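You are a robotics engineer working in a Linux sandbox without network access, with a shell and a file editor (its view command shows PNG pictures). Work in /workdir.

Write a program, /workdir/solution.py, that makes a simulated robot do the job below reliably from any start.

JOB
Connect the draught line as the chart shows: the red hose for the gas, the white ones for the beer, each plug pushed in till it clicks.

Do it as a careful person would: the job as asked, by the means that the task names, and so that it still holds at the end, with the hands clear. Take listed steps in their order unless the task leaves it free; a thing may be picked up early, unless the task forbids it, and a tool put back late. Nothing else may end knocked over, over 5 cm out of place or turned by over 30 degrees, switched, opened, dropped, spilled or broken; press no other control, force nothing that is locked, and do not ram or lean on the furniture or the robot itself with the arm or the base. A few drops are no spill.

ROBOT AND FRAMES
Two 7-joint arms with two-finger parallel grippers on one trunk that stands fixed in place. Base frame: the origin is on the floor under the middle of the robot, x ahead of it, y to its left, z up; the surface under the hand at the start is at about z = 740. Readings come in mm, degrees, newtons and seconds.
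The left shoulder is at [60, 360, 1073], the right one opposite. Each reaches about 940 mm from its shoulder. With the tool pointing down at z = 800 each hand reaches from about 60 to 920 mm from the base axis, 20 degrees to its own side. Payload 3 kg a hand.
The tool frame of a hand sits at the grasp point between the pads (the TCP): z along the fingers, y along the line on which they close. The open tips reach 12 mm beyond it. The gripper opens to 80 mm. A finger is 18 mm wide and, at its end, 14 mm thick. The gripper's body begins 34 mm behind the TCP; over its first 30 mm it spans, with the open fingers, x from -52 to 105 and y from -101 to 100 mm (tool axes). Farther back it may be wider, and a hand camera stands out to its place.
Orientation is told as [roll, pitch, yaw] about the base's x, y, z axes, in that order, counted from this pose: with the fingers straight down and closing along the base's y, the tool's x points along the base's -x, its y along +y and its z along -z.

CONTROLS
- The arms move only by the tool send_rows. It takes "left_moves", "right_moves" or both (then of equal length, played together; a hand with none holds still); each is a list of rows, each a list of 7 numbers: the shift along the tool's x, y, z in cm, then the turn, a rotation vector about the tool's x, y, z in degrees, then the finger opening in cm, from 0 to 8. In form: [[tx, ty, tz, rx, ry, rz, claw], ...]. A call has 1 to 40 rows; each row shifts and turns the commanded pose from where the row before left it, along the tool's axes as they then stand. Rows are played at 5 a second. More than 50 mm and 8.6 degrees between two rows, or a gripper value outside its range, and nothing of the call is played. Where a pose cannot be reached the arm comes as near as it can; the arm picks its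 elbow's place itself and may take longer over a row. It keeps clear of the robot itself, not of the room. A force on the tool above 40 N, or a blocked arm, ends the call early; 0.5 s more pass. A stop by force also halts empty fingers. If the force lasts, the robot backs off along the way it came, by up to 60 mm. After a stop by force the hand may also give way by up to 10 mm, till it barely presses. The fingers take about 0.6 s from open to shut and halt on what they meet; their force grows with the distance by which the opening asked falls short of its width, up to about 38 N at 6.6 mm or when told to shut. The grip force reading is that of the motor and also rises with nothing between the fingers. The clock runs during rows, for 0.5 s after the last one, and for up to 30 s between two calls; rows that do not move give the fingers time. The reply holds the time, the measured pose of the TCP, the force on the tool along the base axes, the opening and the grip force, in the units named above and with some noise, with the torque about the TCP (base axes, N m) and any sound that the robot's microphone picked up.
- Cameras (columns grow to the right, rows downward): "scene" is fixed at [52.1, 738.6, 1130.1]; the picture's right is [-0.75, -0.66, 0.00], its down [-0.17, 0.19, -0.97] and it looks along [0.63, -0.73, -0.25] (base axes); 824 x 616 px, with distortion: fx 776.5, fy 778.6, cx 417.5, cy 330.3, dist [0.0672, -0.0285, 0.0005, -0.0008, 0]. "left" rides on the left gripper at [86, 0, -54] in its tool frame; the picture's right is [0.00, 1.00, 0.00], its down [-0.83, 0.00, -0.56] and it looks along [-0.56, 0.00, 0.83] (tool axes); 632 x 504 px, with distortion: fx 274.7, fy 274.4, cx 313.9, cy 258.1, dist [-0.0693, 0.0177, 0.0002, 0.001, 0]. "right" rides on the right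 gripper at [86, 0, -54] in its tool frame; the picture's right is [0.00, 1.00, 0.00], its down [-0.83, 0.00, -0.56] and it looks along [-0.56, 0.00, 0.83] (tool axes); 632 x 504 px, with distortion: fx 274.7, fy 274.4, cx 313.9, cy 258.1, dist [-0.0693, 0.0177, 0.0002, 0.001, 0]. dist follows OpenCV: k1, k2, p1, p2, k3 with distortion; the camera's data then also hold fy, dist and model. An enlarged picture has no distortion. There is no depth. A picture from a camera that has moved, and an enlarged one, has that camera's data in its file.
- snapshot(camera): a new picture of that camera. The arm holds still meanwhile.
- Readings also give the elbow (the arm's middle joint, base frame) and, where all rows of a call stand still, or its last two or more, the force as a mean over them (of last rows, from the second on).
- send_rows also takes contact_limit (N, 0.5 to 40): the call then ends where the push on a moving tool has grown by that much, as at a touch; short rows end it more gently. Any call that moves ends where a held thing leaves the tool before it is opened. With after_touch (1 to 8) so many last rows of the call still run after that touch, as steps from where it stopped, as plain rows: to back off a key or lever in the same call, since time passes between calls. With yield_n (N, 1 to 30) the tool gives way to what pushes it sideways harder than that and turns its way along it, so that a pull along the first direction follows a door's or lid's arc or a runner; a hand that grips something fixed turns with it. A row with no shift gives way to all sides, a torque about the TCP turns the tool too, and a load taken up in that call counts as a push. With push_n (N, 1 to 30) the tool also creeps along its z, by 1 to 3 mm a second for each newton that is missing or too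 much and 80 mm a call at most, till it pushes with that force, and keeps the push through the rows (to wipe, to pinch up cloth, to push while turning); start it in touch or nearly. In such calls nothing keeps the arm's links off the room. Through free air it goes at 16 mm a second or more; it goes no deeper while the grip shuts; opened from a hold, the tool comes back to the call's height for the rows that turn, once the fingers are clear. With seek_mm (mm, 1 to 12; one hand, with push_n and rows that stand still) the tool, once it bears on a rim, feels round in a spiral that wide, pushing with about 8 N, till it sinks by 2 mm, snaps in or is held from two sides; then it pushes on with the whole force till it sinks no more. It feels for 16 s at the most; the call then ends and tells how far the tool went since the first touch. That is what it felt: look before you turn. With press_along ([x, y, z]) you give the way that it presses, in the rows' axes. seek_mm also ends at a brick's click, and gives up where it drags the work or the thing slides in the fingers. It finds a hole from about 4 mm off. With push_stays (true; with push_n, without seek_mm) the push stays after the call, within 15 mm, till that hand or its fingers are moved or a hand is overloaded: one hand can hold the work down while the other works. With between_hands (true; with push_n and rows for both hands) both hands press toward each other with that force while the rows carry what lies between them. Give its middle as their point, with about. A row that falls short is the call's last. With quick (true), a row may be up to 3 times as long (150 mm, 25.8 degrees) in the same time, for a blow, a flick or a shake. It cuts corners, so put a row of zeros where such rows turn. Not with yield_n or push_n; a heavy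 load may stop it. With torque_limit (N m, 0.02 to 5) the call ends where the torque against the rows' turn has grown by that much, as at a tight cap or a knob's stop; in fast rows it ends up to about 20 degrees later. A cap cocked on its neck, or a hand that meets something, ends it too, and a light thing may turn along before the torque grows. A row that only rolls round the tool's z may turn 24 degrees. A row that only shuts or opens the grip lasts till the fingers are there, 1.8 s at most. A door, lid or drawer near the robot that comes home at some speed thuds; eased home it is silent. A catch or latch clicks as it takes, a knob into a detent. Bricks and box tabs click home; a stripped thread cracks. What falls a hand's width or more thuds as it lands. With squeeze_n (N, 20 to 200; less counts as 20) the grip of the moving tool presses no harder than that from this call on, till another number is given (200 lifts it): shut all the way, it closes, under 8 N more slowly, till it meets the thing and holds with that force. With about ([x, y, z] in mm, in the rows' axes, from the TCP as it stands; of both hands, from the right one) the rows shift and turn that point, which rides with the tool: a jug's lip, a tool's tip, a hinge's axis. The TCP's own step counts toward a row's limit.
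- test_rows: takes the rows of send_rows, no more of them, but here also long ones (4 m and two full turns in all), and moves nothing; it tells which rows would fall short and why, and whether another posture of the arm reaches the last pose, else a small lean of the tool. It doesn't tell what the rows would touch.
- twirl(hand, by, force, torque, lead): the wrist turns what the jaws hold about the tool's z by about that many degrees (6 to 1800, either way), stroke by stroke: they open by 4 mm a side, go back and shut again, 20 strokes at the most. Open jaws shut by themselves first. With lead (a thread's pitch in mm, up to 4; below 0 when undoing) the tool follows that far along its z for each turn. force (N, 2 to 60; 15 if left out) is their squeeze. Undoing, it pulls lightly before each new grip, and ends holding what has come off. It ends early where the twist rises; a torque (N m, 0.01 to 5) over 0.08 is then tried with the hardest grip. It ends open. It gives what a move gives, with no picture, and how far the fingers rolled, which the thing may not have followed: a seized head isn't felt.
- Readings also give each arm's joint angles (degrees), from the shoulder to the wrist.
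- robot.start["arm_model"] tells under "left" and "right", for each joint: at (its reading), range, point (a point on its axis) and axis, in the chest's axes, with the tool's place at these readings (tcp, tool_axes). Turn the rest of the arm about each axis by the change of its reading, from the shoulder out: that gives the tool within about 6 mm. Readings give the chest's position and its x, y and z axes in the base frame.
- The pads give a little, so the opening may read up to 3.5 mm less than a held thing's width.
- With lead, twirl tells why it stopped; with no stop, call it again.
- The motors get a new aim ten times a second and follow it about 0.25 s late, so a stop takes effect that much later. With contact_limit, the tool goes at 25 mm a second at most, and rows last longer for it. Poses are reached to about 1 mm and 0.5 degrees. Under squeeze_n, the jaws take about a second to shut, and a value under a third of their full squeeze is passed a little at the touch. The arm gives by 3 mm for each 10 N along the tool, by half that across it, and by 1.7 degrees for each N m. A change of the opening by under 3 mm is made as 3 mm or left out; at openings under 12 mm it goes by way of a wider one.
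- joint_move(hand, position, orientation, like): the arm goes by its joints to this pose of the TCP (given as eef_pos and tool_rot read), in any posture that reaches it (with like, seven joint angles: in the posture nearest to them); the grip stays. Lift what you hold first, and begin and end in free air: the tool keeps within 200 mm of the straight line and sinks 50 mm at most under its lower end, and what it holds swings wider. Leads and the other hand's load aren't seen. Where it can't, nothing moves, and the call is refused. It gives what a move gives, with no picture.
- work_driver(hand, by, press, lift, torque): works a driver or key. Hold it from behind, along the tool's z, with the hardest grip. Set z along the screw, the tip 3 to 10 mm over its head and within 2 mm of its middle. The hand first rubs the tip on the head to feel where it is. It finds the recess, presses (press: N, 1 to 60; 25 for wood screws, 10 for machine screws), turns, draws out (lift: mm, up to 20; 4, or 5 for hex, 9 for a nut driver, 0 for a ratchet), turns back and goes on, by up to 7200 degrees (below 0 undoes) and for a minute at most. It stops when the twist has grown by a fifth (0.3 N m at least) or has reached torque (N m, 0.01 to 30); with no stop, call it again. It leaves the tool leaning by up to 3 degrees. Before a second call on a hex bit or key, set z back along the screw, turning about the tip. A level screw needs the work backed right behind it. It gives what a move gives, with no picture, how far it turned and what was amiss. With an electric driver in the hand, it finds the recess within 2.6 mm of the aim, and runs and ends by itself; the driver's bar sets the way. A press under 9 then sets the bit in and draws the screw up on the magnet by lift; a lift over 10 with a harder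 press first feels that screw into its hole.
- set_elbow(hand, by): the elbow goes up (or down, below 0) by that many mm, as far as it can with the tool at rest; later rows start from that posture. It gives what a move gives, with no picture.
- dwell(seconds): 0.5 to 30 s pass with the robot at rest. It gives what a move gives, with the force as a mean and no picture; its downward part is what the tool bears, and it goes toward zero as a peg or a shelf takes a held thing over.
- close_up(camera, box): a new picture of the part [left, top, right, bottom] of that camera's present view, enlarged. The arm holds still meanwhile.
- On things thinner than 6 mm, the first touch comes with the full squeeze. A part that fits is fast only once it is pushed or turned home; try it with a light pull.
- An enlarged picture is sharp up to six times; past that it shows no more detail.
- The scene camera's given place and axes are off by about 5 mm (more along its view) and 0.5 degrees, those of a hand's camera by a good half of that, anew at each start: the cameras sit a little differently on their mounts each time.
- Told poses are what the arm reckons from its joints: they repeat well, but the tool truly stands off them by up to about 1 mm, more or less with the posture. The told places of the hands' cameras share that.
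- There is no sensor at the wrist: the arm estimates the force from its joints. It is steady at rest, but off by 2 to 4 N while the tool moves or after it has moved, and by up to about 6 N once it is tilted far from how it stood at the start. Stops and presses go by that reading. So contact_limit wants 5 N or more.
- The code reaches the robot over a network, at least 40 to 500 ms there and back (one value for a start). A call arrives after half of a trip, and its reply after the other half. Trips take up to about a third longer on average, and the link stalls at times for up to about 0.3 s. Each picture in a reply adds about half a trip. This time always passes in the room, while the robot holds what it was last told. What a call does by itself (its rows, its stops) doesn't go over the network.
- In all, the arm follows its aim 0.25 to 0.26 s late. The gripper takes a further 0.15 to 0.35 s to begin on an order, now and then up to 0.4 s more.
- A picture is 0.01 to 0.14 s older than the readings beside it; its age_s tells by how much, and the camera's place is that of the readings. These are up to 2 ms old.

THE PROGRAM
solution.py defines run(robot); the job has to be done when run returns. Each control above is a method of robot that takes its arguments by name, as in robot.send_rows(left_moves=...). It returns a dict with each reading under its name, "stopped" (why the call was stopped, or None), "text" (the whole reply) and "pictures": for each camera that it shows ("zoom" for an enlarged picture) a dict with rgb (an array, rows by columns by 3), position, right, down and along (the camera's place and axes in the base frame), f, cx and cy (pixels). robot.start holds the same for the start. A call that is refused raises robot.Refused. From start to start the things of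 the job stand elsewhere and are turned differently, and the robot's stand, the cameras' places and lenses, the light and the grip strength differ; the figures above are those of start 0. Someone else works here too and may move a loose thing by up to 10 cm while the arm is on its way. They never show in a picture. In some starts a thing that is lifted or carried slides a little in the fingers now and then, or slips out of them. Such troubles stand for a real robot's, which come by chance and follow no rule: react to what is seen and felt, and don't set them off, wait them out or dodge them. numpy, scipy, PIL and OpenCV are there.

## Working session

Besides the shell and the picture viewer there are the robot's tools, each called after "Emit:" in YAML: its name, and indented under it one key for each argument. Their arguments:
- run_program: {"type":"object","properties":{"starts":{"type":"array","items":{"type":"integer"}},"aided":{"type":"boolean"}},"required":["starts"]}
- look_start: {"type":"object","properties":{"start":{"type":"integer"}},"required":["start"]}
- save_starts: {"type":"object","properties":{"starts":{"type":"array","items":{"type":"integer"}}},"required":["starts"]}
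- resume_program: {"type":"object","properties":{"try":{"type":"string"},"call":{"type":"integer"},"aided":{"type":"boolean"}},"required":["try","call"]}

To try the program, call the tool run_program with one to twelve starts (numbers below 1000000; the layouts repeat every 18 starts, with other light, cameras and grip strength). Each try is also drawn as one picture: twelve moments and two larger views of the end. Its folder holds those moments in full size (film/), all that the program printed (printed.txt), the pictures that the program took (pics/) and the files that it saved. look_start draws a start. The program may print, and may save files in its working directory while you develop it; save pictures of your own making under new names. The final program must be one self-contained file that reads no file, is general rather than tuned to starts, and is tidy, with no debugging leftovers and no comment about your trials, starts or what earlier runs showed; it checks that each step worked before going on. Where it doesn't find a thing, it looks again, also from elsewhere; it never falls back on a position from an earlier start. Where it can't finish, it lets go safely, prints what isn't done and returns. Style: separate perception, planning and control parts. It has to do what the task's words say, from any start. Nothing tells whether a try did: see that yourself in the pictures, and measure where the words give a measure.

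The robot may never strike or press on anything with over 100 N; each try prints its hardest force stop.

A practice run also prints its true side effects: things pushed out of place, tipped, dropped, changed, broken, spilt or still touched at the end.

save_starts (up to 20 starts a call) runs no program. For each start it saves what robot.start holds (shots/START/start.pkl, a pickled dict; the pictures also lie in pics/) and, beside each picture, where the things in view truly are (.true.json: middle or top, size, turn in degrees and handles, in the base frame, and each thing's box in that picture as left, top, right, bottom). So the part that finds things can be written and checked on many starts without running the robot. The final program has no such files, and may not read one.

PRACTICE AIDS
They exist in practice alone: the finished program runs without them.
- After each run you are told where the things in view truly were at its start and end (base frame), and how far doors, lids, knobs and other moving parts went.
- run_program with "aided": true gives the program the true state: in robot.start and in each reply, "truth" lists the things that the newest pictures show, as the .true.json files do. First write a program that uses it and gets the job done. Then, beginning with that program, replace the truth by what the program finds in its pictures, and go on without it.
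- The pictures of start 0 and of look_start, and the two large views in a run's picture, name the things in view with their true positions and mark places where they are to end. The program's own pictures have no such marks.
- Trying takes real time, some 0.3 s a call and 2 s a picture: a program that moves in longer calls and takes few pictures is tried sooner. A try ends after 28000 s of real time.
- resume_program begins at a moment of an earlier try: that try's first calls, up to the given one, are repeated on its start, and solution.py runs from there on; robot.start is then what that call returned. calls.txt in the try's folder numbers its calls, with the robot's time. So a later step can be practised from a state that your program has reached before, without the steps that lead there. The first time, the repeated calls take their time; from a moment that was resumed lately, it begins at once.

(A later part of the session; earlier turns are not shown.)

```bash
cd /workdir && sed -n 272,342p parts/30_planning.py; cat dev/wrap.py dev/build.sh dev/lib.py dev/show.py dev/cal.py dev/t13.py dev/t14.py
```

```text
def strain_cost(strain):
    return 0.8 * np.minimum(strain, 1) ** 2 + (strain > 1) * (BLOCKED / 2 + 0.5 * strain)


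class Planner:
    """Searches for the best next move with one hose, whose loose plugs are meant for `ports`."""

    def __init__(self, scene, hose, ports, arms, failed, random):
        self.scene, self.hose, self.arms, self.failed, self.random = scene, hose, arms, failed, random
        self.chain = chain_of(hose)
        self.links = [link for link, end in zip((0, len(LINKS) - 1), hose.ends) if not (end and end.port)]
        self.seated = [link for link in (0, len(LINKS) - 1) if link not in self.links]
        self.ports = [port for port in ports if self.leaves_room(port)]
        others = [other for other in scene.hoses if other is not hose]
        self.others = np.concatenate([np.zeros((0, 4))] + [hose_balls(other) for other in others])
        self.other_tree = cKDTree(np.r_[self.others[self.others[:, 2] < BENCH_Z + 15, :2], [[0.0, 0.0]]])
        self.plug_tree = cKDTree([end.centre[:2] for other in others for end in other.ends
                                  if end and not end.port] + [[0.0, 0.0]])

    def leaves_room(self, port):
        """Whether the hand has room at a socket, and still has at the others once it is taken."""
        after = replace(self.scene, taken=self.scene.taken + (port,))
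        return roll_for(self.scene, port) is not None and all(
            roll_for(after, p) is not None or roll_for(self.scene, p) is None for p in COLOUR_OF if p not in after.taken)

    def room_cost(self, starts, tilt, opening, own, spare=0.0):
        """Cost of setting the open hand down at (x, y, yaw); `own` are far nodes of the hose itself."""
        places = np.c_[starts[:, :2], np.full(len(starts), floor_height(tilt))]
        axes = hand_axes(starts[:, 2], tilt)
        own = np.concatenate([own, np.broadcast_to([BENCH_Z + 4, 4.0], own.shape[:-1] + (2,))], axis=-1)
        fingers = (finger_box(opening),)
        return (shortfall(self.scene.firm_gap(places, axes), 12 + spare, 3)
                + shortfall(gap_to_balls(fingers, places, axes, self.others), 6 + spare / 2, 1)
                + shortfall(gap_to_balls(fingers, places, axes, own), 4 + spare / 2, 0)
                + 0.7 * shortfall(gap_to_balls(HAND_BOXES, places, axes, self.others), 3, -2)
                + shortfall(np.minimum(places[:, 0] - self.scene.area[0], places[:, 1] - self.scene.area[1]), 10, -5))

    def reach_cost(self, side, starts, tilt):
        places = np.c_[starts[:, :2], np.full(len(starts), floor_height(tilt))]
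        return strain_cost(self.arms[side].strain(places, hand_axes(starts[:, 2], tilt), starts[:, 2]))

    def past_cost(self, grip):
        return 2.0 * sum(side == grip.side and np.linalg.norm(start - grip.start) < 20 for side, start in self.failed)

    def plug_options(self, nodes, link, port, first_port, spare=0.0):
        """For chains `nodes`: (side, start poses, costs) of taking the plug at `link` to `port`.

        Where the other plug sits in `first_port`, the plug has to turn the way that leaves no loop.
        """
        nodes = nodes if link else nodes[:, ::-1]
        tilt, back = plug_hold(port)
        angles = np.degrees(np.unwrap(np.arctan2(*np.moveaxis(np.diff(nodes, axis=1), -1, 0)[::-1])))
        yaws = angles[:, -1]
        way = heading(yaws)[:, :2]
        places = nodes[:, -1] - (PLUG_TIP + back) * way
        own = np.concatenate([nodes[:, :-6], (nodes[:, :-7] + nodes[:, 1:-6]) / 2], axis=1)
        crossed = self.other_tree.query(nodes[:, None, -1] - np.arange(0, 61, 12)[:, None] * way[:, None])[0].min(axis=1)
        cost = self.room_cost(np.c_[places, yaws], tilt, PLUG_OPENING, own, spare) + 1.5 * ramp(crossed, 12, 6)
        at_socket = socket_pose(self.scene.sockets[port], port, 0.0, 16.0)
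        for side, arm in self.arms.items():
            if first_port:
                leftward = self.scene.sockets[port][1] > self.scene.sockets[first_port][1]
                turned = yaws - angles[:, 0] + (180 if leftward else -180)
            else:
                turned = wrap(yaws - 75 * arm.sign) + 75 * arm.sign
            starts = np.c_[places, turned]
            yield side, starts, cost + self.reach_cost(side, starts, tilt) + strain_cost(arm.strain(*at_socket, 0.0))

    def insert_grips(self):
        first_port = next(iter(self.hose.ports), None)


# ===== dev wrapper =====
import pickle, time, traceback, builtins
np.set_printoptions(precision=1, suppress=True, linewidth=200)
LOG = open('log.txt', 'w'); REC = []
def log(*a): LOG.write(' '.join(map(str, a)) + '\n'); LOG.flush()
def print(*a): log('PRINT', *a); builtins.print(*a) if not str(a[0]).startswith('Trying') else None
_note = Hand.note
def note(self, r):
    _note(self, r)
    extra = [l for l in r['text'].split('\n') if not l.startswith(('t:', 'left_', 'right_', 'chest', 'left joints', 'right joints'))]
    log('  ', r.get('t'), self.side[0], self.position, r[self.side + '_tool_rot'], 'F', r[self.side + '_force'], 'w', self.width, 'J', [int(a) for a in r[self.side + '_joint angles']], *extra)
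Hand.note = note
_BM = BenchMap.__init__
def bm(self, tiles, *a):
    _BM(self, tiles, *a); REC.append(('bench', [(t.picture, t.tool_position, t.tool_axes) for t in tiles], a))
BenchMap.__init__ = bm
_survey = Job.survey
def survey(self, **k):
    _survey(self, **k); s = self.scene
    REC.append(('scene', dict(sockets=s.sockets, area=s.area, taken=s.taken, mount=self.hand.mount, plugged=dict(self.plugged), hoses=[(h.colour, [e and vars(e) for e in h.ends], h.points, h.certainty) for h in s.hoses])))
    log('SCENE', s.taken, [(h.colour[0], h.ports, int(arc_lengths(h.points)[-1]), int(h.certainty), h.ends[1] is not None) for h in s.hoses])
Job.survey = survey
_co = Job.carry_out
def co(self, m):
    g = m.grip; rec = dict(hose=[h is m.hose for h in self.scene.hoses].index(True), grip=vars(g), controls=m.controls, cost=m.cost, outcome=m.outcome, ok=False)
    REC.append(('move', rec)); log('MOVE', m.hose.colour, g.side, g.port, 'link', g.link, g.start, 'cost %.2f %.2f' % (m.cost, g.cost), m.controls[3])
    _co(self, m); rec['ok'] = True
Job.carry_out = co
_fp = fit_plug
def fit_plug(views, colour, guess, search):
    p, q = _fp(views, colour, guess, search); log('   FIT', p.centre, round(p.yaw, 1), 'from', guess.centre, round(guess.yaw, 1), 'q %.2f' % q); return p, q
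_run = run
def run(robot):
    t0 = time.process_time()
    try: _run(robot)
    except Exception: log(traceback.format_exc()); builtins.print(traceback.format_exc()[-600:])
    pickle.dump(dict(start={k: v for k, v in robot.start.items() if k != 'pictures'}, rec=REC), open('rec.pkl', 'wb'))
    builtins.print(''.join(('I' if r[1]['grip']['port'] else 'd') + ('' if r[1]['ok'] else '!') for r in REC if r[0] == 'move'), 'cpu', int(time.process_time() - t0))
cd /workdir; cat parts/*.py > solution.py; for f in "$@"; do cat dev/$f.py >> solution.py; done; python3 -c "import ast;ast.parse(open('solution.py').read())"
import glob,pickle,sys,time,json,os
sys.path.insert(0,'/workdir/dev')
for _f in sorted(glob.glob('/workdir/parts/*.py')): exec(compile(open(_f).read(),_f,'exec'))
from mont import mont
np.set_printoptions(precision=1,suppress=True,linewidth=200)
SH={0:(0,0),1:(-50,-50),2:(0,50),3:(50,50),4:(0,-50),5:(100,100),6:(-50,50),7:(50,100),8:(50,-50),9:(100,0),10:(100,50),11:(100,-50),12:(50,50),13:(100,-50),14:(100,100),15:(100,50),16:(100,0),17:(-50,0)}
def draw(b,hoses,ends=(),area=None):
    im=np.clip(b.image[:,:,::-1]*85,0,255).astype(np.uint8).copy()
    cols=[(0,160,0),(255,60,0),(200,0,200),(0,200,255),(255,255,0),(0,100,255),(100,100,255)]
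    for h,c in zip(hoses,cols):
        cv2.polylines(im,[np.int32(b.pixel(h.points).round())],False,c,1)
        u=b.pixel(h.points[len(h.points)//2]).astype(int)
        cv2.putText(im,'%d/%d'%(arc_lengths(h.points)[-1],h.certainty),(int(u[0])+4,int(u[1])-4),0,.45,(0,255,255))
    for e in ends:
        a,t=b.pixel([e.centre,e.centre+PLUG_TIP*heading(e.yaw)]).round().astype(int).tolist()
        cv2.line(im,a,t,(0,255,0),1);cv2.circle(im,a,3,(0,0,0) if e.doubt<.3 else (0,0,255),-1)
    if area:
        f,r,l=area;p=b.pixel([[b.face_x,r,745],[f,r,745],[f,l,745],[b.face_x,l,745]]);cv2.polylines(im,[np.int32(p)],False,(0,255,0))
    return im
def draw_move(b,im,m):
    px=lambda P:np.int32(b.pixel(np.c_[P[:,:2],np.full(len(P),745.)]).round())
    g=m.grip;pl,ax,yw=path_poses(m.controls,g.tilt,g.roll,g.carry)
    cv2.polylines(im,[px(np.r_[[g.start[:2]],pl[:,:2]])],False,(0,255,255) if g.port else (255,255,0),1)
    for p,y in list(zip(pl,yw))[3::7]+[(np.r_[g.start[:2],0],g.start[2])]:
        q=px(np.array([p,p+16*heading(y)]));cv2.arrowedLine(im,q[0].tolist(),q[1].tolist(),(0,255,255),1,tipLength=.4)
    cv2.polylines(im,[px(m.outcome)],False,(255,120,255),2)
    cv2.putText(im,'%s %s %.2f (%.2f)'%(g.side,g.port,m.cost,g.cost),(10,25),0,.6,(0,255,0),2)
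    return im
exec(open('/workdir/dev/lib.py').read())
def load(run):
    D=pickle.load(open(run+'/rec.pkl','rb'));out=[]
    for r in D['rec']:
        if r[0]=='bench': out.append(dict(tiles=r[1],args=r[2],move=None))
        if r[0]=='scene':
            s=r[1];o=out[-1];o['raw']=s
            o['scene']=Scene(s['sockets'],s['area'],[Hose(c,tuple(e and End(**e) for e in E),p,ce) for c,E,p,ce in s['hoses']],s['taken'])
        if r[0]=='move':
            m=r[1];o=out[-1];o['move']=Move(o['scene'].hoses[m['hose']],Grip(**m['grip']),m['controls'],m['cost'],m['outcome']);o['ok']=m['ok']
    return D['start'],[o for o in out if 'scene' in o]
def bench_of(o): return BenchMap([View(*t,o['raw']['mount']) for t in o['tiles']],*o['args'])
if __name__=='__main__':
    st,O=load(sys.argv[1]);ims=[]
    a,z=(int(sys.argv[2]),int(sys.argv[3])) if len(sys.argv)>2 else (0,99)
    for k,o in list(enumerate(O))[a:z]:
        b=bench_of(o);s=o['scene'];im=draw(b,s.hoses,[e for h in s.hoses for e in h.ends if e],s.area)
        im=im.copy()
        if o['move']:
            im[:60]=0;draw_move(b,im,o['move']);im[40:70]=im[5:35]
        cv2.putText(im,'%d %s'%(k,'' if o.get('ok',True) else 'FAILED'),(640,62),0,.7,(0,255,255),2)
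        ims.append(im[40:])
    n=len(ims);mont(ims,'view/m.png',2 if n<=6 else 3,scale=1 if n<=6 else .8)
__name__='x';exec(open('/workdir/dev/show.py').read())
def cases(runs):
    out=[]
    for run in runs:
        st,O=load(run);arms={s:Arm(st,s) for s in('left','right')}
        for k,(o,n) in enumerate(zip(O,O[1:])):
            m=o['move']
            if not m or not o['ok'] or None in m.hose.ends: continue
            g=m.grip
            same=[h for h in n['scene'].hoses if h.colour==m.hose.colour and None not in h.ends and max(e.doubt for e in h.ends)<.5]
            want=set(m.hose.ports)|({g.port} if g.port else set())
            same=[h for h in same if set(h.ports)==want]
            oth=[chain_of(h) for h in o['scene'].hoses if h is not m.hose and h.colour==m.hose.colour and set(h.ports)==want]
            if not same: continue
            dist=lambda a,b:min(np.abs(a-b).mean(),np.abs(a-b[::-1]).mean())
            h=max(same,key=lambda h:min([dist(chain_of(h),c) for c in oth]+[999]))
            if len(same)<=len(oth): continue
            out.append(dict(name=run[5:]+':%d'%k,P=Planner(o['scene'],m.hose,[],arms,[],None),m=m,obs=chain_of(h),o=o,n=n,second=len(want)==2))
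    return out
def predict(c,stiff):
    m=c['m'];g=m.grip;K=len(stiff)
    pl,ax,yw=path_poses(np.array([m.controls]*K),[g.tilt]*K,[g.roll]*K,[g.carry]*K)
    return c['P'].simulate([g]*K,pl,yw,np.array(stiff))[0][-1]
def err(c,pred):
    e=[np.linalg.norm(pred-o,axis=-1) for o in(c['obs'],c['obs'][::-1])]
    e=np.where((e[0].mean(-1)<e[1].mean(-1))[:,None],e[0],e[1])
    return e.mean(-1),e[:,[0,1,-2,-1]].max(-1)
exec(open('/workdir/dev/cal.py').read())
C=cases(sys.argv[1:]);L=np.array([120,140,170,200,230,260,300,350.])
for PLUG_FRICTION in(60,140,320):
  for U in(44,100,200):
    U_BEND = np.diff(ramp((STATIONS[:-1] + STATIONS[1:] - STATIONS[-1]) / 2, -U, U))
    E=np.array([err(c,predict(c,L**3)) for c in C if not c['second']])
    print(PLUG_FRICTION,U,E[:,0].mean(0),E[:,1].mean(0))
__name__='x';exec(open('/workdir/dev/show.py').read())
st,O=load(sys.argv[1]);arms={s:Arm(st,s) for s in('left','right')}
sc=O[int(sys.argv[2])]['scene']
for h,ports in share_out(sc):
    P=Planner(sc,h,ports,arms,[],np.random.default_rng(0));print(h.colour,h.ports,ports,P.ports)
    for g in P.insert_grips():
        pl=np.r_[g.start[:2],756];print('  ',g.side,g.link,g.port,g.start,round(g.cost,2),'strain',round(arms[g.side].strain(pl,hand_axes(g.start[2],g.tilt),g.start[2]),2),round(arms[g.side].strain(*socket_pose(sc.sockets[g.port],g.port,0,16),0.),2),arms[g.side].posture(pl,hand_axes(g.start[2],g.tilt),g.start[2]),arms[g.side].posture(*socket_pose(sc.sockets[g.port],g.port,0,22),0.)[1].round(1))
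```

```bash
cd /workdir && cat parts/20_perception.py
```

```text
# ---------------------------------------------------------------------------------------------
# Perception
# ---------------------------------------------------------------------------------------------

def sample(image, uv):
    """Bilinear samples of a one-channel image at (column, row) places."""
    return ndimage.map_coordinates(image, [uv[..., 1], uv[..., 0]], order=1, mode="constant")


class View:
    """A hand camera's picture, placed by the tool's pose and the camera's mount on the tool."""

    def __init__(self, picture, tool_position, tool_axes, mount):
        self.picture, self.tool_position, self.tool_axes = picture, tool_position, tool_axes
        self.rgb = picture["rgb"]
        self.focal = np.array([picture["f"], picture.get("fy", picture["f"])])
        self.centre = np.array([picture["cx"], picture["cy"]])
        self.dist = np.array(picture.get("dist", np.zeros(5)), float)
        self.place(mount)

    def place(self, mount):
        """`mount` holds the camera's place in the tool frame and a small turn off its told axes."""
        self.position = self.tool_position + self.tool_axes @ mount[:3]
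        told = np.array([self.picture[k] for k in ("right", "down", "along")], float)
        turn = Rotation.from_rotvec(self.tool_axes @ mount[3:], degrees=True)
        self.axes = (turn * Rotation.from_matrix(told.T)).as_matrix().T

    def project(self, points):
        q = (np.asarray(points) - self.position) @ self.axes.T
        x, y = (np.clip(q[..., i] / np.maximum(q[..., 2], 1.0), -2.0, 2.0) for i in (0, 1))
        k1, k2, p1, p2, k3 = self.dist
        r2 = x * x + y * y
        radial = 1 + r2 * (k1 + r2 * (k2 + r2 * k3))
        return np.stack([x * radial + 2 * p1 * x * y + p2 * (r2 + 2 * x * x),
                         y * radial + 2 * p2 * x * y + p1 * (r2 + 2 * y * y)],
                        axis=-1) * self.focal + self.centre

    def rays(self, uv):
        seen = ((np.reshape(uv, (-1, 2)) - self.centre) / self.focal)[:, None]
        flat = cv2.undistortPointsIter(seen, np.eye(3), self.dist, None, None, (3, 30, 1e-8))[:, 0]
        d = np.c_[flat, np.ones(len(flat))] @ self.axes
        return d / np.linalg.norm(d, axis=1, keepdims=True)

    def rectify(self, origin, column_step, row_step, size):
        """The picture laid out on a plane; black where the plane is out of view."""
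        rows, columns = np.mgrid[:size[1], :size[0]]
        uv = self.project(origin + columns[..., None] * column_step + rows[..., None] * row_step)
        return cv2.remap(self.rgb, uv.astype(np.float32), None, cv2.INTER_LINEAR).astype(np.float32)


def slide_to_plane(eye, points, axis, value):
    """Where the lines from `eye` through `points` meet the plane on which that axis has `value`."""
    d = points - eye
    return eye + d * ((value - eye[..., axis]) / d[..., axis])[..., None]


# --- Sockets ---

def find_filter(view):
    """Rough (x, y) of the foot of the blue filter's front, or None."""
    image = cv2.GaussianBlur(view.rgb, (0, 0), 1.2).astype(float) + 4
    blue = (image[..., 2] > 1.3 * image[..., 0]) & (image[..., 2] > 1.1 * image[..., 1])
    labels, count = ndimage.label(ndimage.binary_opening(blue, np.ones((5, 5))))
    if not count:
        return None
    rows, columns = np.nonzero(labels == 1 + np.bincount(labels.ravel())[1:].argmax())
    if len(rows) < 500:
        return None
    spots = slide_to_plane(view.position, view.position + view.rays(np.c_[columns, rows]), 2, BENCH_Z)
    front = np.percentile(spots[:, 0], 1)
    return np.array([front, np.median(spots[spots[:, 0] < front + 25, 1])])


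def colour_name(rgb):
    red, green, blue = rgb + 4.0
    if blue > 1.25 * red:
        return "blue"
    if red > 1.3 * blue and red - blue > 16:
        return "red" if green - blue < 0.25 * (red - blue) else "wood"
    return "black"


def find_rings(view, face_x):
    """Pixel place and surrounding colour of each socket ring on an upright face near `face_x`."""
    scale, half = 0.5, 29
    radius = np.hypot(*np.mgrid[-half:half + 1, -half:half + 1]) * scale
    inner, outer = RING_RADII
    pattern = ramp(radius, inner - 0.25, inner + 0.25) * ramp(radius, outer + 0.25, outer - 0.25)
    origin = np.array([face_x, view.position[1] - 400, BENCH_Z + 130])
    image = view.rectify(origin, scale * Y, -scale * Z, (1600, 320))
    match = cv2.matchTemplate(image.min(axis=2), cv2.GaussianBlur(np.float32(pattern), (0, 0), 1.3),
                              cv2.TM_CCOEFF_NORMED)
    peaks = (match == ndimage.maximum_filter(match, 41)) & (match > 0.66)
    rings = []
    for v, u in np.argwhere(peaks[1:-1, 1:-1]) + 1:
        patch = image[v:v + 2 * half + 1, u:u + 2 * half + 1]
        if not patch.max(axis=2).all():
            continue
        du, dv = ((c - a) / (2 * (2 * b - a - c)) for a, b, c in (match[v, u - 1:u + 2], match[v - 1:v + 2, u]))
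        spot = origin + scale * ((u + du + half) * Y - (v + dv + half) * Z)
        rings.append((view.project(spot), np.median(patch[radius > outer + 2], axis=0)))
    return rings


def ring_rays(views, face_x):
    """One record for each ring in each view: (side, view, ray, colour round it)."""
    return [(side, view, view.rays(uv)[0], rgb)
            for side in views for view in views[side] for uv, rgb in find_rings(view, face_x)]


def meet_face(seen, face_x):
    eyes = np.array([view.position for _, view, _, _ in seen])
    return slide_to_plane(eyes, eyes + np.array([ray for _, _, ray, _ in seen]), 0, face_x)


def sweep_face(views, guess_x):
    """The x of the plane on which the rings of the several views fall together."""
    seen = [s for offset in (-30, 0, 30) for s in ring_rays(views, guess_x + offset)]
    if len(seen) < 10:
        raise Trouble("no sockets in view")

    def agreement(x):
        spots = meet_face(seen, x)
        return np.exp(-((spots[:, None] - spots) ** 2).sum(axis=2) / 50).sum()
    return max(np.arange(guess_x - 80, guess_x + 80, 2.0), key=agreement)


def name_sockets(ys, colours):
    """Port names of sockets that are listed from left to right."""
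    groups = [[0]]
    for i in range(1, len(ys)):
        if colours[i] == colours[i - 1] and ys[i - 1] - ys[i] < 80:
            groups[-1].append(i)
        else:
            groups.append([i])
    names = [name for g in groups for name in PORTS.get((colours[g[0]], len(g)), (None,) * len(g))]
    if sorted(filter(None, names)) != sorted(COLOUR_OF):
        raise Trouble("not every socket was found")
    return names


def measure_sockets(views, mounts, guess_x):
    """Fit the row of sockets and both camera mounts to the rings seen from several poses.

    Returns the sockets as each arm reckons them, {side: {port: place}}, and the mounts.
    """
    face_x = sweep_face(views, guess_x)
    seen = ring_rays(views, face_x)
    spots = meet_face(seen, face_x)
    level = np.median(spots[:, 2])
    order = [i for i in np.argsort(-spots[:, 1]) if abs(spots[i, 2] - level) < 12]
    groups = np.split(order, 1 + np.flatnonzero(-np.diff(spots[order, 1]) > 14))
    groups = [g for g in groups if len(g) >= 3]
    ys = [np.median(spots[g, 1]) for g in groups]
    names = name_sockets(ys, [colour_name(np.median([seen[i][3] for i in g], axis=0)) for g in groups])

    sides = list(views)
    used = [seen[i] for g in groups for i in g]
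    socket = np.concatenate([[k] * len(g) for k, g in enumerate(groups)])
    arm = np.array([sides.index(s[0]) for s in used])
    eyes = np.array([s[1].position for s in used])
    axes = np.array([s[1].tool_axes for s in used])
    rays = np.array([s[2] for s in used])
    spread = np.tile([3.0, 3.0, 3.0, 0.3, 0.3, 0.3, 0.8, 0.8, 0.8], len(sides))

    def unpack(p):
        row = np.c_[np.full(len(ys), p[0]), p[2:2 + len(ys)], np.full(len(ys), p[1])]
        per_arm = p[2 + len(ys):].reshape(len(sides), 9)
        return row[None] + per_arm[:, None, 6:], per_arm[:, :6]

    def residuals(p):
        places, change = unpack(p)
        shift, turn = (np.einsum("nij,nj->ni", axes, c) for c in (change[arm, :3], np.radians(change[arm, 3:])))
        miss = np.cross(places[arm, socket] - eyes - shift, rays + np.cross(turn, rays))
        return np.r_[miss.ravel() / 0.5, p[2 + len(ys):] / spread]

    fit = optimize.least_squares(residuals, np.r_[face_x, level, ys, 0 * spread], loss="soft_l1")
    if np.median(np.abs(fit.fun)) > 1.5:
        raise Trouble("the views of the sockets disagree")
    places, change = unpack(fit.x)
    return ({side: {name: place for name, place in zip(names, row) if name} for side, row in zip(sides, places)},
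            {side: mounts[side] + c for side, c in zip(sides, change)})


# --- The bench from above ---

@dataclass
class End:
    """One end of a hose: a plug that lies loose, or one that sits in the socket `port`."""
    centre: np.ndarray
    yaw: float
    port: str = None
    doubt: float = 0.0

    @property
    def tail(self):
        return self.centre - PLUG_TAIL * heading(self.yaw)


@dataclass
class Hose:
    """A hose from the collar of ends[0] on; ends[1] is None where that plug was not seen."""
    colour: str
    ends: tuple
    points: np.ndarray
    certainty: float = 0.0

    @property
    def ports(self):
        return [end.port for end in self.ends if end and end.port]


def seated_end(port, place):
    return End(place - PLUG_HALF * X, 0.0, port)


def colour_maps(image, reach):
    """How white and how red each pixel is (0 to 1), in an image that is scaled to the mat's grey."""
    darkest = image.min(axis=2)
    ground = cv2.morphologyEx(cv2.blur(darkest, (3, 3)), cv2.MORPH_OPEN, np.ones((reach, reach), np.uint8))
    ground = np.clip(cv2.blur(ground, (reach, reach)), 0.6, 1.3)
    white = ramp(darkest / ground, 1.3, 1.7) * ramp(darkest / (image.max(axis=2) + 1e-3), 0.6, 0.72)
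    red = ramp(image[..., 0] / (image[..., 1:].max(axis=2) + 0.1), 1.45, 1.95)
    return {"white": white, "red": red}


class BenchMap:
    """The bench in front of the appliances at 1 mm a pixel, from pictures that share one viewpoint."""
    LEVEL = BENCH_Z + 5
    DEPTH = 400

    def __init__(self, tiles, face_x, y_range):
        self.eye = tiles[0].position
        self.face_x = face_x
        self.origin = np.array([face_x - self.DEPTH, y_range[0], self.LEVEL])
        size = (int(y_range[1] - y_range[0]), self.DEPTH + 40)
        total, weight = 0.0, 1e-6
        for tile in tiles:
            image = tile.rectify(self.origin, Y, X, size)
            inside = ndimage.binary_erosion(image.any(axis=2), iterations=2)
            mat = np.median(image[150:self.DEPTH - 20][inside[150:self.DEPTH - 20]], axis=0)
            share = ndimage.distance_transform_edt(inside)[..., None] ** 2
            total, weight = total + share * image / mat, weight + share
        self.image = np.float32(total / weight)
        self.shown = colour_maps(self.image, 31)
        self.maps = {colour: shown.copy() for colour, shown in self.shown.items()}
        for shown in self.maps.values():
            shown[self.DEPTH + 1:] = 0

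    def pixel(self, points):
        return (slide_to_plane(self.eye, np.asarray(points), 2, self.LEVEL) - self.origin)[..., 1::-1]

    def point(self, uv, z):
        flat = self.origin + uv[..., :1] * Y + uv[..., 1:] * X
        return slide_to_plane(self.eye, flat, 2, z)

    def free_area(self):
        """(front x, right y, left y) of the bare mat; edges or other things bound it."""
        image = cv2.blur(self.image, (3, 3))
        grey = (image.min(axis=2) > 0.8 * image.max(axis=2)) & (image[..., 1] > 0.5)
        free = (grey | (ndimage.maximum_filter(self.maps["red"], 7) > 0.5))[:self.DEPTH - 5]
        middle = free.shape[1] // 2

        def run_out(share, limit):
            stops = np.flatnonzero(ndimage.median_filter(share, 5) < limit)
            return stops[0] if len(stops) else len(share)
        front = len(free) - run_out(free[::-1, middle - 250:middle + 250].mean(axis=1), 0.7)
        share = free[front + 5:].mean(axis=0)
        right, left = middle - run_out(share[middle::-1], 0.6), middle + run_out(share[middle:], 0.8)
        return self.origin[0] + front, self.origin[1] + right, self.origin[1] + left

    def holds_plug(self, end, colour):
        """Whether a plug of that colour stands out of the socket, hard by the face."""
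        body = end.centre + np.array([[u, v, 6.0] for u in (-10, -5, 0, 5) for v in (-4, 0, 4)])
        return sample(self.shown[colour], self.pixel(body)).mean() > 0.6

    def evidence(self, colour):
        """The map of one colour, undecided where a hose of the other one may hide it."""
        other = self.maps["red" if colour == "white" else "white"]
        return np.maximum(self.maps[colour], 0.62 * ndimage.maximum_filter(other, 3))


def grid(us, vs):
    return np.array(list(itertools.product(us, vs)), float)


def find_plugs(bench, colour, seated):
    """Loose plugs of a colour, best first: a thick oblong with a hose at one end only."""
    own, shown = bench.maps[colour], bench.evidence(colour)
    body = grid(range(-10, 11, 4), range(-6, 7, 3))
    beside = np.r_[grid(range(-12, 13, 4), (-12.5, 12.5)), grid((-18, -22, 18, 22), (-8, 8))]
    behind, ahead = grid((-19, -23, -27, -31, -35, -39), (0,)), grid((35, 38, 41), (0,))
    shape = ((1.0, shown, body), (-0.6, own, beside), (0.15, shown, behind), (-0.1, own, ahead))
    edges = ((1.0, shown, np.r_[grid(range(-12, 13, 3), (-7, 7)), grid((-12, 12), (-5, -6, 5, 6))]),
             (-1.0, own, np.r_[grid(range(-12, 13, 3), (-10, 10)), grid((-15.5, 15.5), (-6.5, -7.5, 6.5, 7.5))]))

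    def best_yaws(pattern, spots, yaws):
        turns = [np.array([[np.sin(a), np.cos(a)], [np.cos(a), -np.sin(a)]]) for a in np.radians(yaws)]
        scores = np.array([sum(weight * sample(image, spots[:, None] + part @ turn).mean(axis=1)
                               for weight, image, part in pattern) for turn in turns])
        return scores.max(axis=0), yaws[scores.argmax(axis=0)]

    spots = np.argwhere(cv2.blur(own, (11, 11))[::2, ::2] > 0.55)[:, ::-1] * 2.0
    scores, yaws = best_yaws(shape, spots, np.arange(0, 360, 7.5))
    taken = [bench.pixel(point) for end in seated for point in (end.centre, end.tail)]
    plugs = []
    for i in np.argsort(-scores):
        if scores[i] < 0.82 or len(plugs) == 8:
            break
        if all(np.linalg.norm(spots[i] - t) > 15 for t in taken):
            near = spots[i] + grid(range(-5, 6), range(-5, 6))
            fits, turns = best_yaws(edges, near, yaws[i] + np.arange(-10, 11, 2.0))
            plugs.append(End(bench.point(near[fits.argmax()], BENCH_Z + PLUG_RADIUS), wrap(turns[fits.argmax()]),
                             doubt=1.0 - float(ramp(scores[i], 0.85, 1.03))))
            taken += [spots[i], bench.pixel(plugs[-1].tail + 6 * heading(plugs[-1].yaw))]
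    return plugs


def follow(shown, start, angle, goals, outside):
    """Beam search along a hose in the map.

    `goals` are (pixel, angle) at which it may end. Returns {goal index: [(cost, pixels)]};
    the index None stands for running off the mat.
    """
    step = 4.0
    turns = np.radians(np.arange(-21, 22, 3.5))
    place, angle, cost = start[None], np.array([angle]), np.zeros(1)
    history, arrivals = [], {}
    for n in range(1, int(1.2 * HOSE_LENGTH / step)):
        parent = np.repeat(np.arange(len(place)), len(turns))
        turn = np.tile(turns, len(place))
        angle = angle[parent] + turn
        ahead = np.c_[np.cos(angle), np.sin(angle)]
        across = ahead[:, ::-1] * [-1, 1]
        place = place[parent] + step * ahead
        far_left, left, middle, right, far_right = (sample(shown, place + k * across) for k in (-5, -1.8, 0, 1.8, 5))
        cost = (cost[parent] + 3.0 * (1 - (left + middle + right) / 3) ** 2
                + 0.15 * np.minimum(far_left, far_right) + (4.0 if n > 2 else 1.0) * turn ** 2)
        order = np.argsort(cost)
        order = order[cost[order] < min(cost[order[0]] + 14, 45)]
        if not len(order):
            break
        cell = np.round(np.c_[place[order] / 1.3, angle[order] / 0.12]).astype(int) @ [1 << 24, 1 << 12, 1]
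        order = order[np.sort(np.unique(cell, return_index=True)[1])]
        region = np.round(place[order] / 8).astype(int) @ [1 << 12, 1]
        by_region = np.argsort(region, kind="stable")
        rank = np.arange(len(order)) - np.searchsorted(region[by_region], region[by_region])
        order = order[np.sort(by_region[rank < 20])][:400]
        place, angle, cost = place[order], angle[order], cost[order]
        history.append((place, parent[order]))
        for k, (goal, goal_angle) in enumerate(goals):
            total = cost + ((place - goal) ** 2).sum(axis=1) / 8 + 8 * (1 - np.cos(angle - goal_angle))
            i = total.argmin()
            if total[i] - cost[i] < 6:
                arrivals.setdefault(k, []).append((total[i], n, i))
        off = np.flatnonzero(outside(place))
        if len(off):
            arrivals.setdefault(None, []).append((cost[off[0]], n, off[0]))

    def path(n, i):
        pixels = []
        for places, parents in history[n - 1::-1]:
            pixels.append(places[i])
            i = parents[i]
        return np.array(pixels + [start])[::-1]
    return {k: [(c, path(n, i)) for c, n, i in found] for k, found in arrivals.items()}


def lift_trace(bench, pixels, first, last):
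    """The trace in space: on the bench, but for the stretches that hang from a socket."""
    s = arc_lengths(pixels)
    z = np.full(len(s), BENCH_Z + HOSE_RADIUS)
    for end, distance in ((first, s), (last, s[-1] - s)):
        if end:
            reach = DROOP if end.port else 50.0
            rise = end.centre[2] - BENCH_Z - HOSE_RADIUS
            z = np.maximum(z, BENCH_Z + HOSE_RADIUS + rise * np.cos(np.pi / 2 * ramp(distance, 0, reach)) ** 2)
    return bench.point(pixels, z)


def pairings(free, links):
    """Every way of choosing links among the ends `free` that uses no end twice."""
    if not free:
        yield ()
        return
    first, rest = free[0], free[1:]
    yield from pairings(rest, links)
    for other in (None,) + rest:
        if (first, other) in links:
            for more in pairings(tuple(k for k in rest if k != other), links):
                yield ((first, other),) + more


def trace_hoses(bench, colour, ends, area, known):
    """Join the ends into hoses that are smooth, of the right length and cover what is seen.

    `known` are the hoses of the last look: plugs that have not moved likely keep their mates.
    """
    front, right, _ = area
    shown = bench.evidence(colour)
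    goals = []
    for end in ends:
        tail, centre = bench.pixel([end.tail, end.centre])
        goals.append((tail, np.arctan2(*(centre - tail)[::-1])))

    def outside(uv):
        return (uv[:, 0] < right - bench.origin[1] - 2) | (uv[:, 1] < front - bench.origin[0] - 2)

    def unmoved(end):
        return next((k for k, hose in enumerate(known) for old in hose.ends if old and hose.colour == colour
                     and np.linalg.norm(old.centre - end.centre) < 6 and abs(wrap(old.yaw - end.yaw)) < 20), None)

    links = {}
    for i, (tail, angle) in enumerate(goals):
        for j, found in follow(shown, tail, angle + np.pi, goals, outside).items():
            if j == i:
                continue
            key = (i, j) if j is None or i < j else (j, i)
            for cost, pixels in found:
                points = lift_trace(bench, pixels, ends[i], None if j is None else ends[j])
                excess = arc_lengths(points)[-1] - HOSE_LENGTH
                if j is None:
                    cost += 14 + max(excess, 0) / 4 - 0.02 * len(pixels)
                else:
                    cost += min((excess / 9) ** 2, abs(excess) / 3, 12 if outside(pixels).sum() > 5 else np.inf)
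                    if unmoved(ends[i]) is not None and unmoved(ends[j]) is not None:
                        cost += -4 if unmoved(ends[i]) == unmoved(ends[j]) else 4
                if cost < links.get(key, (np.inf,))[0]:
                    links[key] = (cost, pixels, points if key[0] == i else points[::-1])

    marks = np.argwhere(ndimage.binary_erosion(bench.maps[colour] > 0.6)[::2, ::2])[:, ::-1] * 2.0
    for end in ends:
        axis = bench.pixel(end.centre + np.outer(np.arange(-20, 31, 5), heading(end.yaw)))
        marks = marks[cKDTree(axis).query(marks)[0] > 11]
    covers = {key: cKDTree(link[1]).query(marks)[0] < 4.5 for key, link in links.items()}

    def total(choice):
        used = {k for key in choice for k in key}
        times = np.sum([covers[key] for key in choice], axis=0)
        return (sum(links[key][0] for key in choice) - 0.12 * (times > 0).sum() + 0.03 * (times > 1).sum()
                + sum(25 * (1 - end.doubt) for k, end in enumerate(ends) if k not in used))

    count = sum(row[0] == colour for row in CHART)
    ranked = sorted(((total(c), c) for c in pairings(tuple(range(len(ends))), links)
                     if sum(1 if j is not None else 0.5 for _, j in c) <= count), key=lambda r: r[0])
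    lowest, best = ranked[0]
    return [Hose(colour, (ends[i], None if j is None else ends[j]), links[i, j][2],
                 next(cost for cost, c in ranked if (i, j) not in c) - lowest) for i, j in best]


# --- From close by ---

def close_map(view, colour):
    """How much each pixel of a close view looks like a plug or hose of that colour."""
    image = cv2.GaussianBlur(view.rgb, (0, 0), 1.0).astype(np.float32)
    if colour == "red":
        return ramp(image[..., 0] / (image[..., 1:].max(axis=2) + 6), 1.3, 1.9)
    darkest = image.min(axis=2)
    mat, bright = np.percentile(darkest, [35, 97])
    span = np.clip(bright - mat, 0.7 * mat, 2.0 * mat)
    return ramp(darkest, mat + 0.15 * span, mat + 0.5 * span)


def still_there(view, colour, points):
    """Whether something of that colour lies along the points, give or take a few mm."""
    shifts = np.c_[grid((-3, 0, 3), (-3, 0, 3)), np.zeros(9)]
    return sample(close_map(view, colour), view.project(points + shifts[:, None])).mean(axis=1).max() > 0.7


def plug_outline(view, centre, yaw):
    """Points on the outline of a lying plug's body in a view, and steps of 1 mm outward from them.

    The rear end is left out: it is in its own shade.
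    """
    corner = np.radians(22.5 + 45.0 * np.arange(8))[:, None]
    rim = PLUG_RADIUS / np.cos(np.pi / 8) * (np.cos(corner) * heading(yaw + 90) + np.sin(corner) * Z)
    corners = view.project(centre + np.r_[rim + PLUG_HALF * heading(yaw), rim - PLUG_HALF * heading(yaw)])
    first = cv2.convexHull(np.float32(corners), returnPoints=False)[:, 0]
    second = np.roll(first, -1)
    lit = (first < 8) | (second < 8)
    start, edge = corners[first[lit]], corners[second[lit]] - corners[first[lit]]
    length = np.linalg.norm(edge, axis=1)
    at = np.linspace(0, length.sum(), 90, endpoint=False)
    k = np.searchsorted(np.cumsum(length), at, side="right")
    direction = edge[k] / length[k, None]
    points = start[k] + (at - np.cumsum(length)[k] + length[k])[:, None] * direction
    return points, direction[:, ::-1] * [1, -1] * view.focal[0] / ((centre - view.position) @ view.axes[2])


def fit_plug(views, colour, guess, search):
    """Fit a plug's outline to close views, from a guess that is within `search` mm.

    Returns the plug and the weakest contrast (0 to 1) along its outline in a view.
    """
    maps = [close_map(view, colour) for view in views]
    frame = np.array([heading(guess.yaw), heading(guess.yaw + 90), Z * (len(views) > 1)])

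    def contrasts(p, widths):
        out = []
        for view, image in zip(views, maps):
            points, outward = plug_outline(view, guess.centre + p[:3] @ frame, guess.yaw + p[3])
            steps = np.multiply.outer(widths, outward)
            out.append((sample(image, points - steps) * (1 - 0.8 * sample(image, points + steps))).mean())
        return np.array(out)

    def cost(p, widths):
        return 0.001 * p[2] ** 2 - contrasts(p, widths).mean()

    offsets = np.arange(-search, search + 0.1, 2.0)
    p = min((np.array([u, v, 0.0, 0.0]) for u in offsets for v in offsets), key=lambda p: cost(p, (1.5, 3.0)))
    for widths, size in (((1.0, 2.0, 3.0), 2.0), ((0.4, 0.9), 0.6)):
        simplex = np.r_[[p], p + size * np.diag([1, 1, 0.5, 3])]
        p = optimize.minimize(cost, p, args=(widths,), method="Nelder-Mead",
                              options=dict(initial_simplex=simplex, xatol=0.05, fatol=1e-4)).x
    return End(guess.centre + p[:3] @ frame, guess.yaw + p[3]), contrasts(p, (1.0, 2.0)).min()
```

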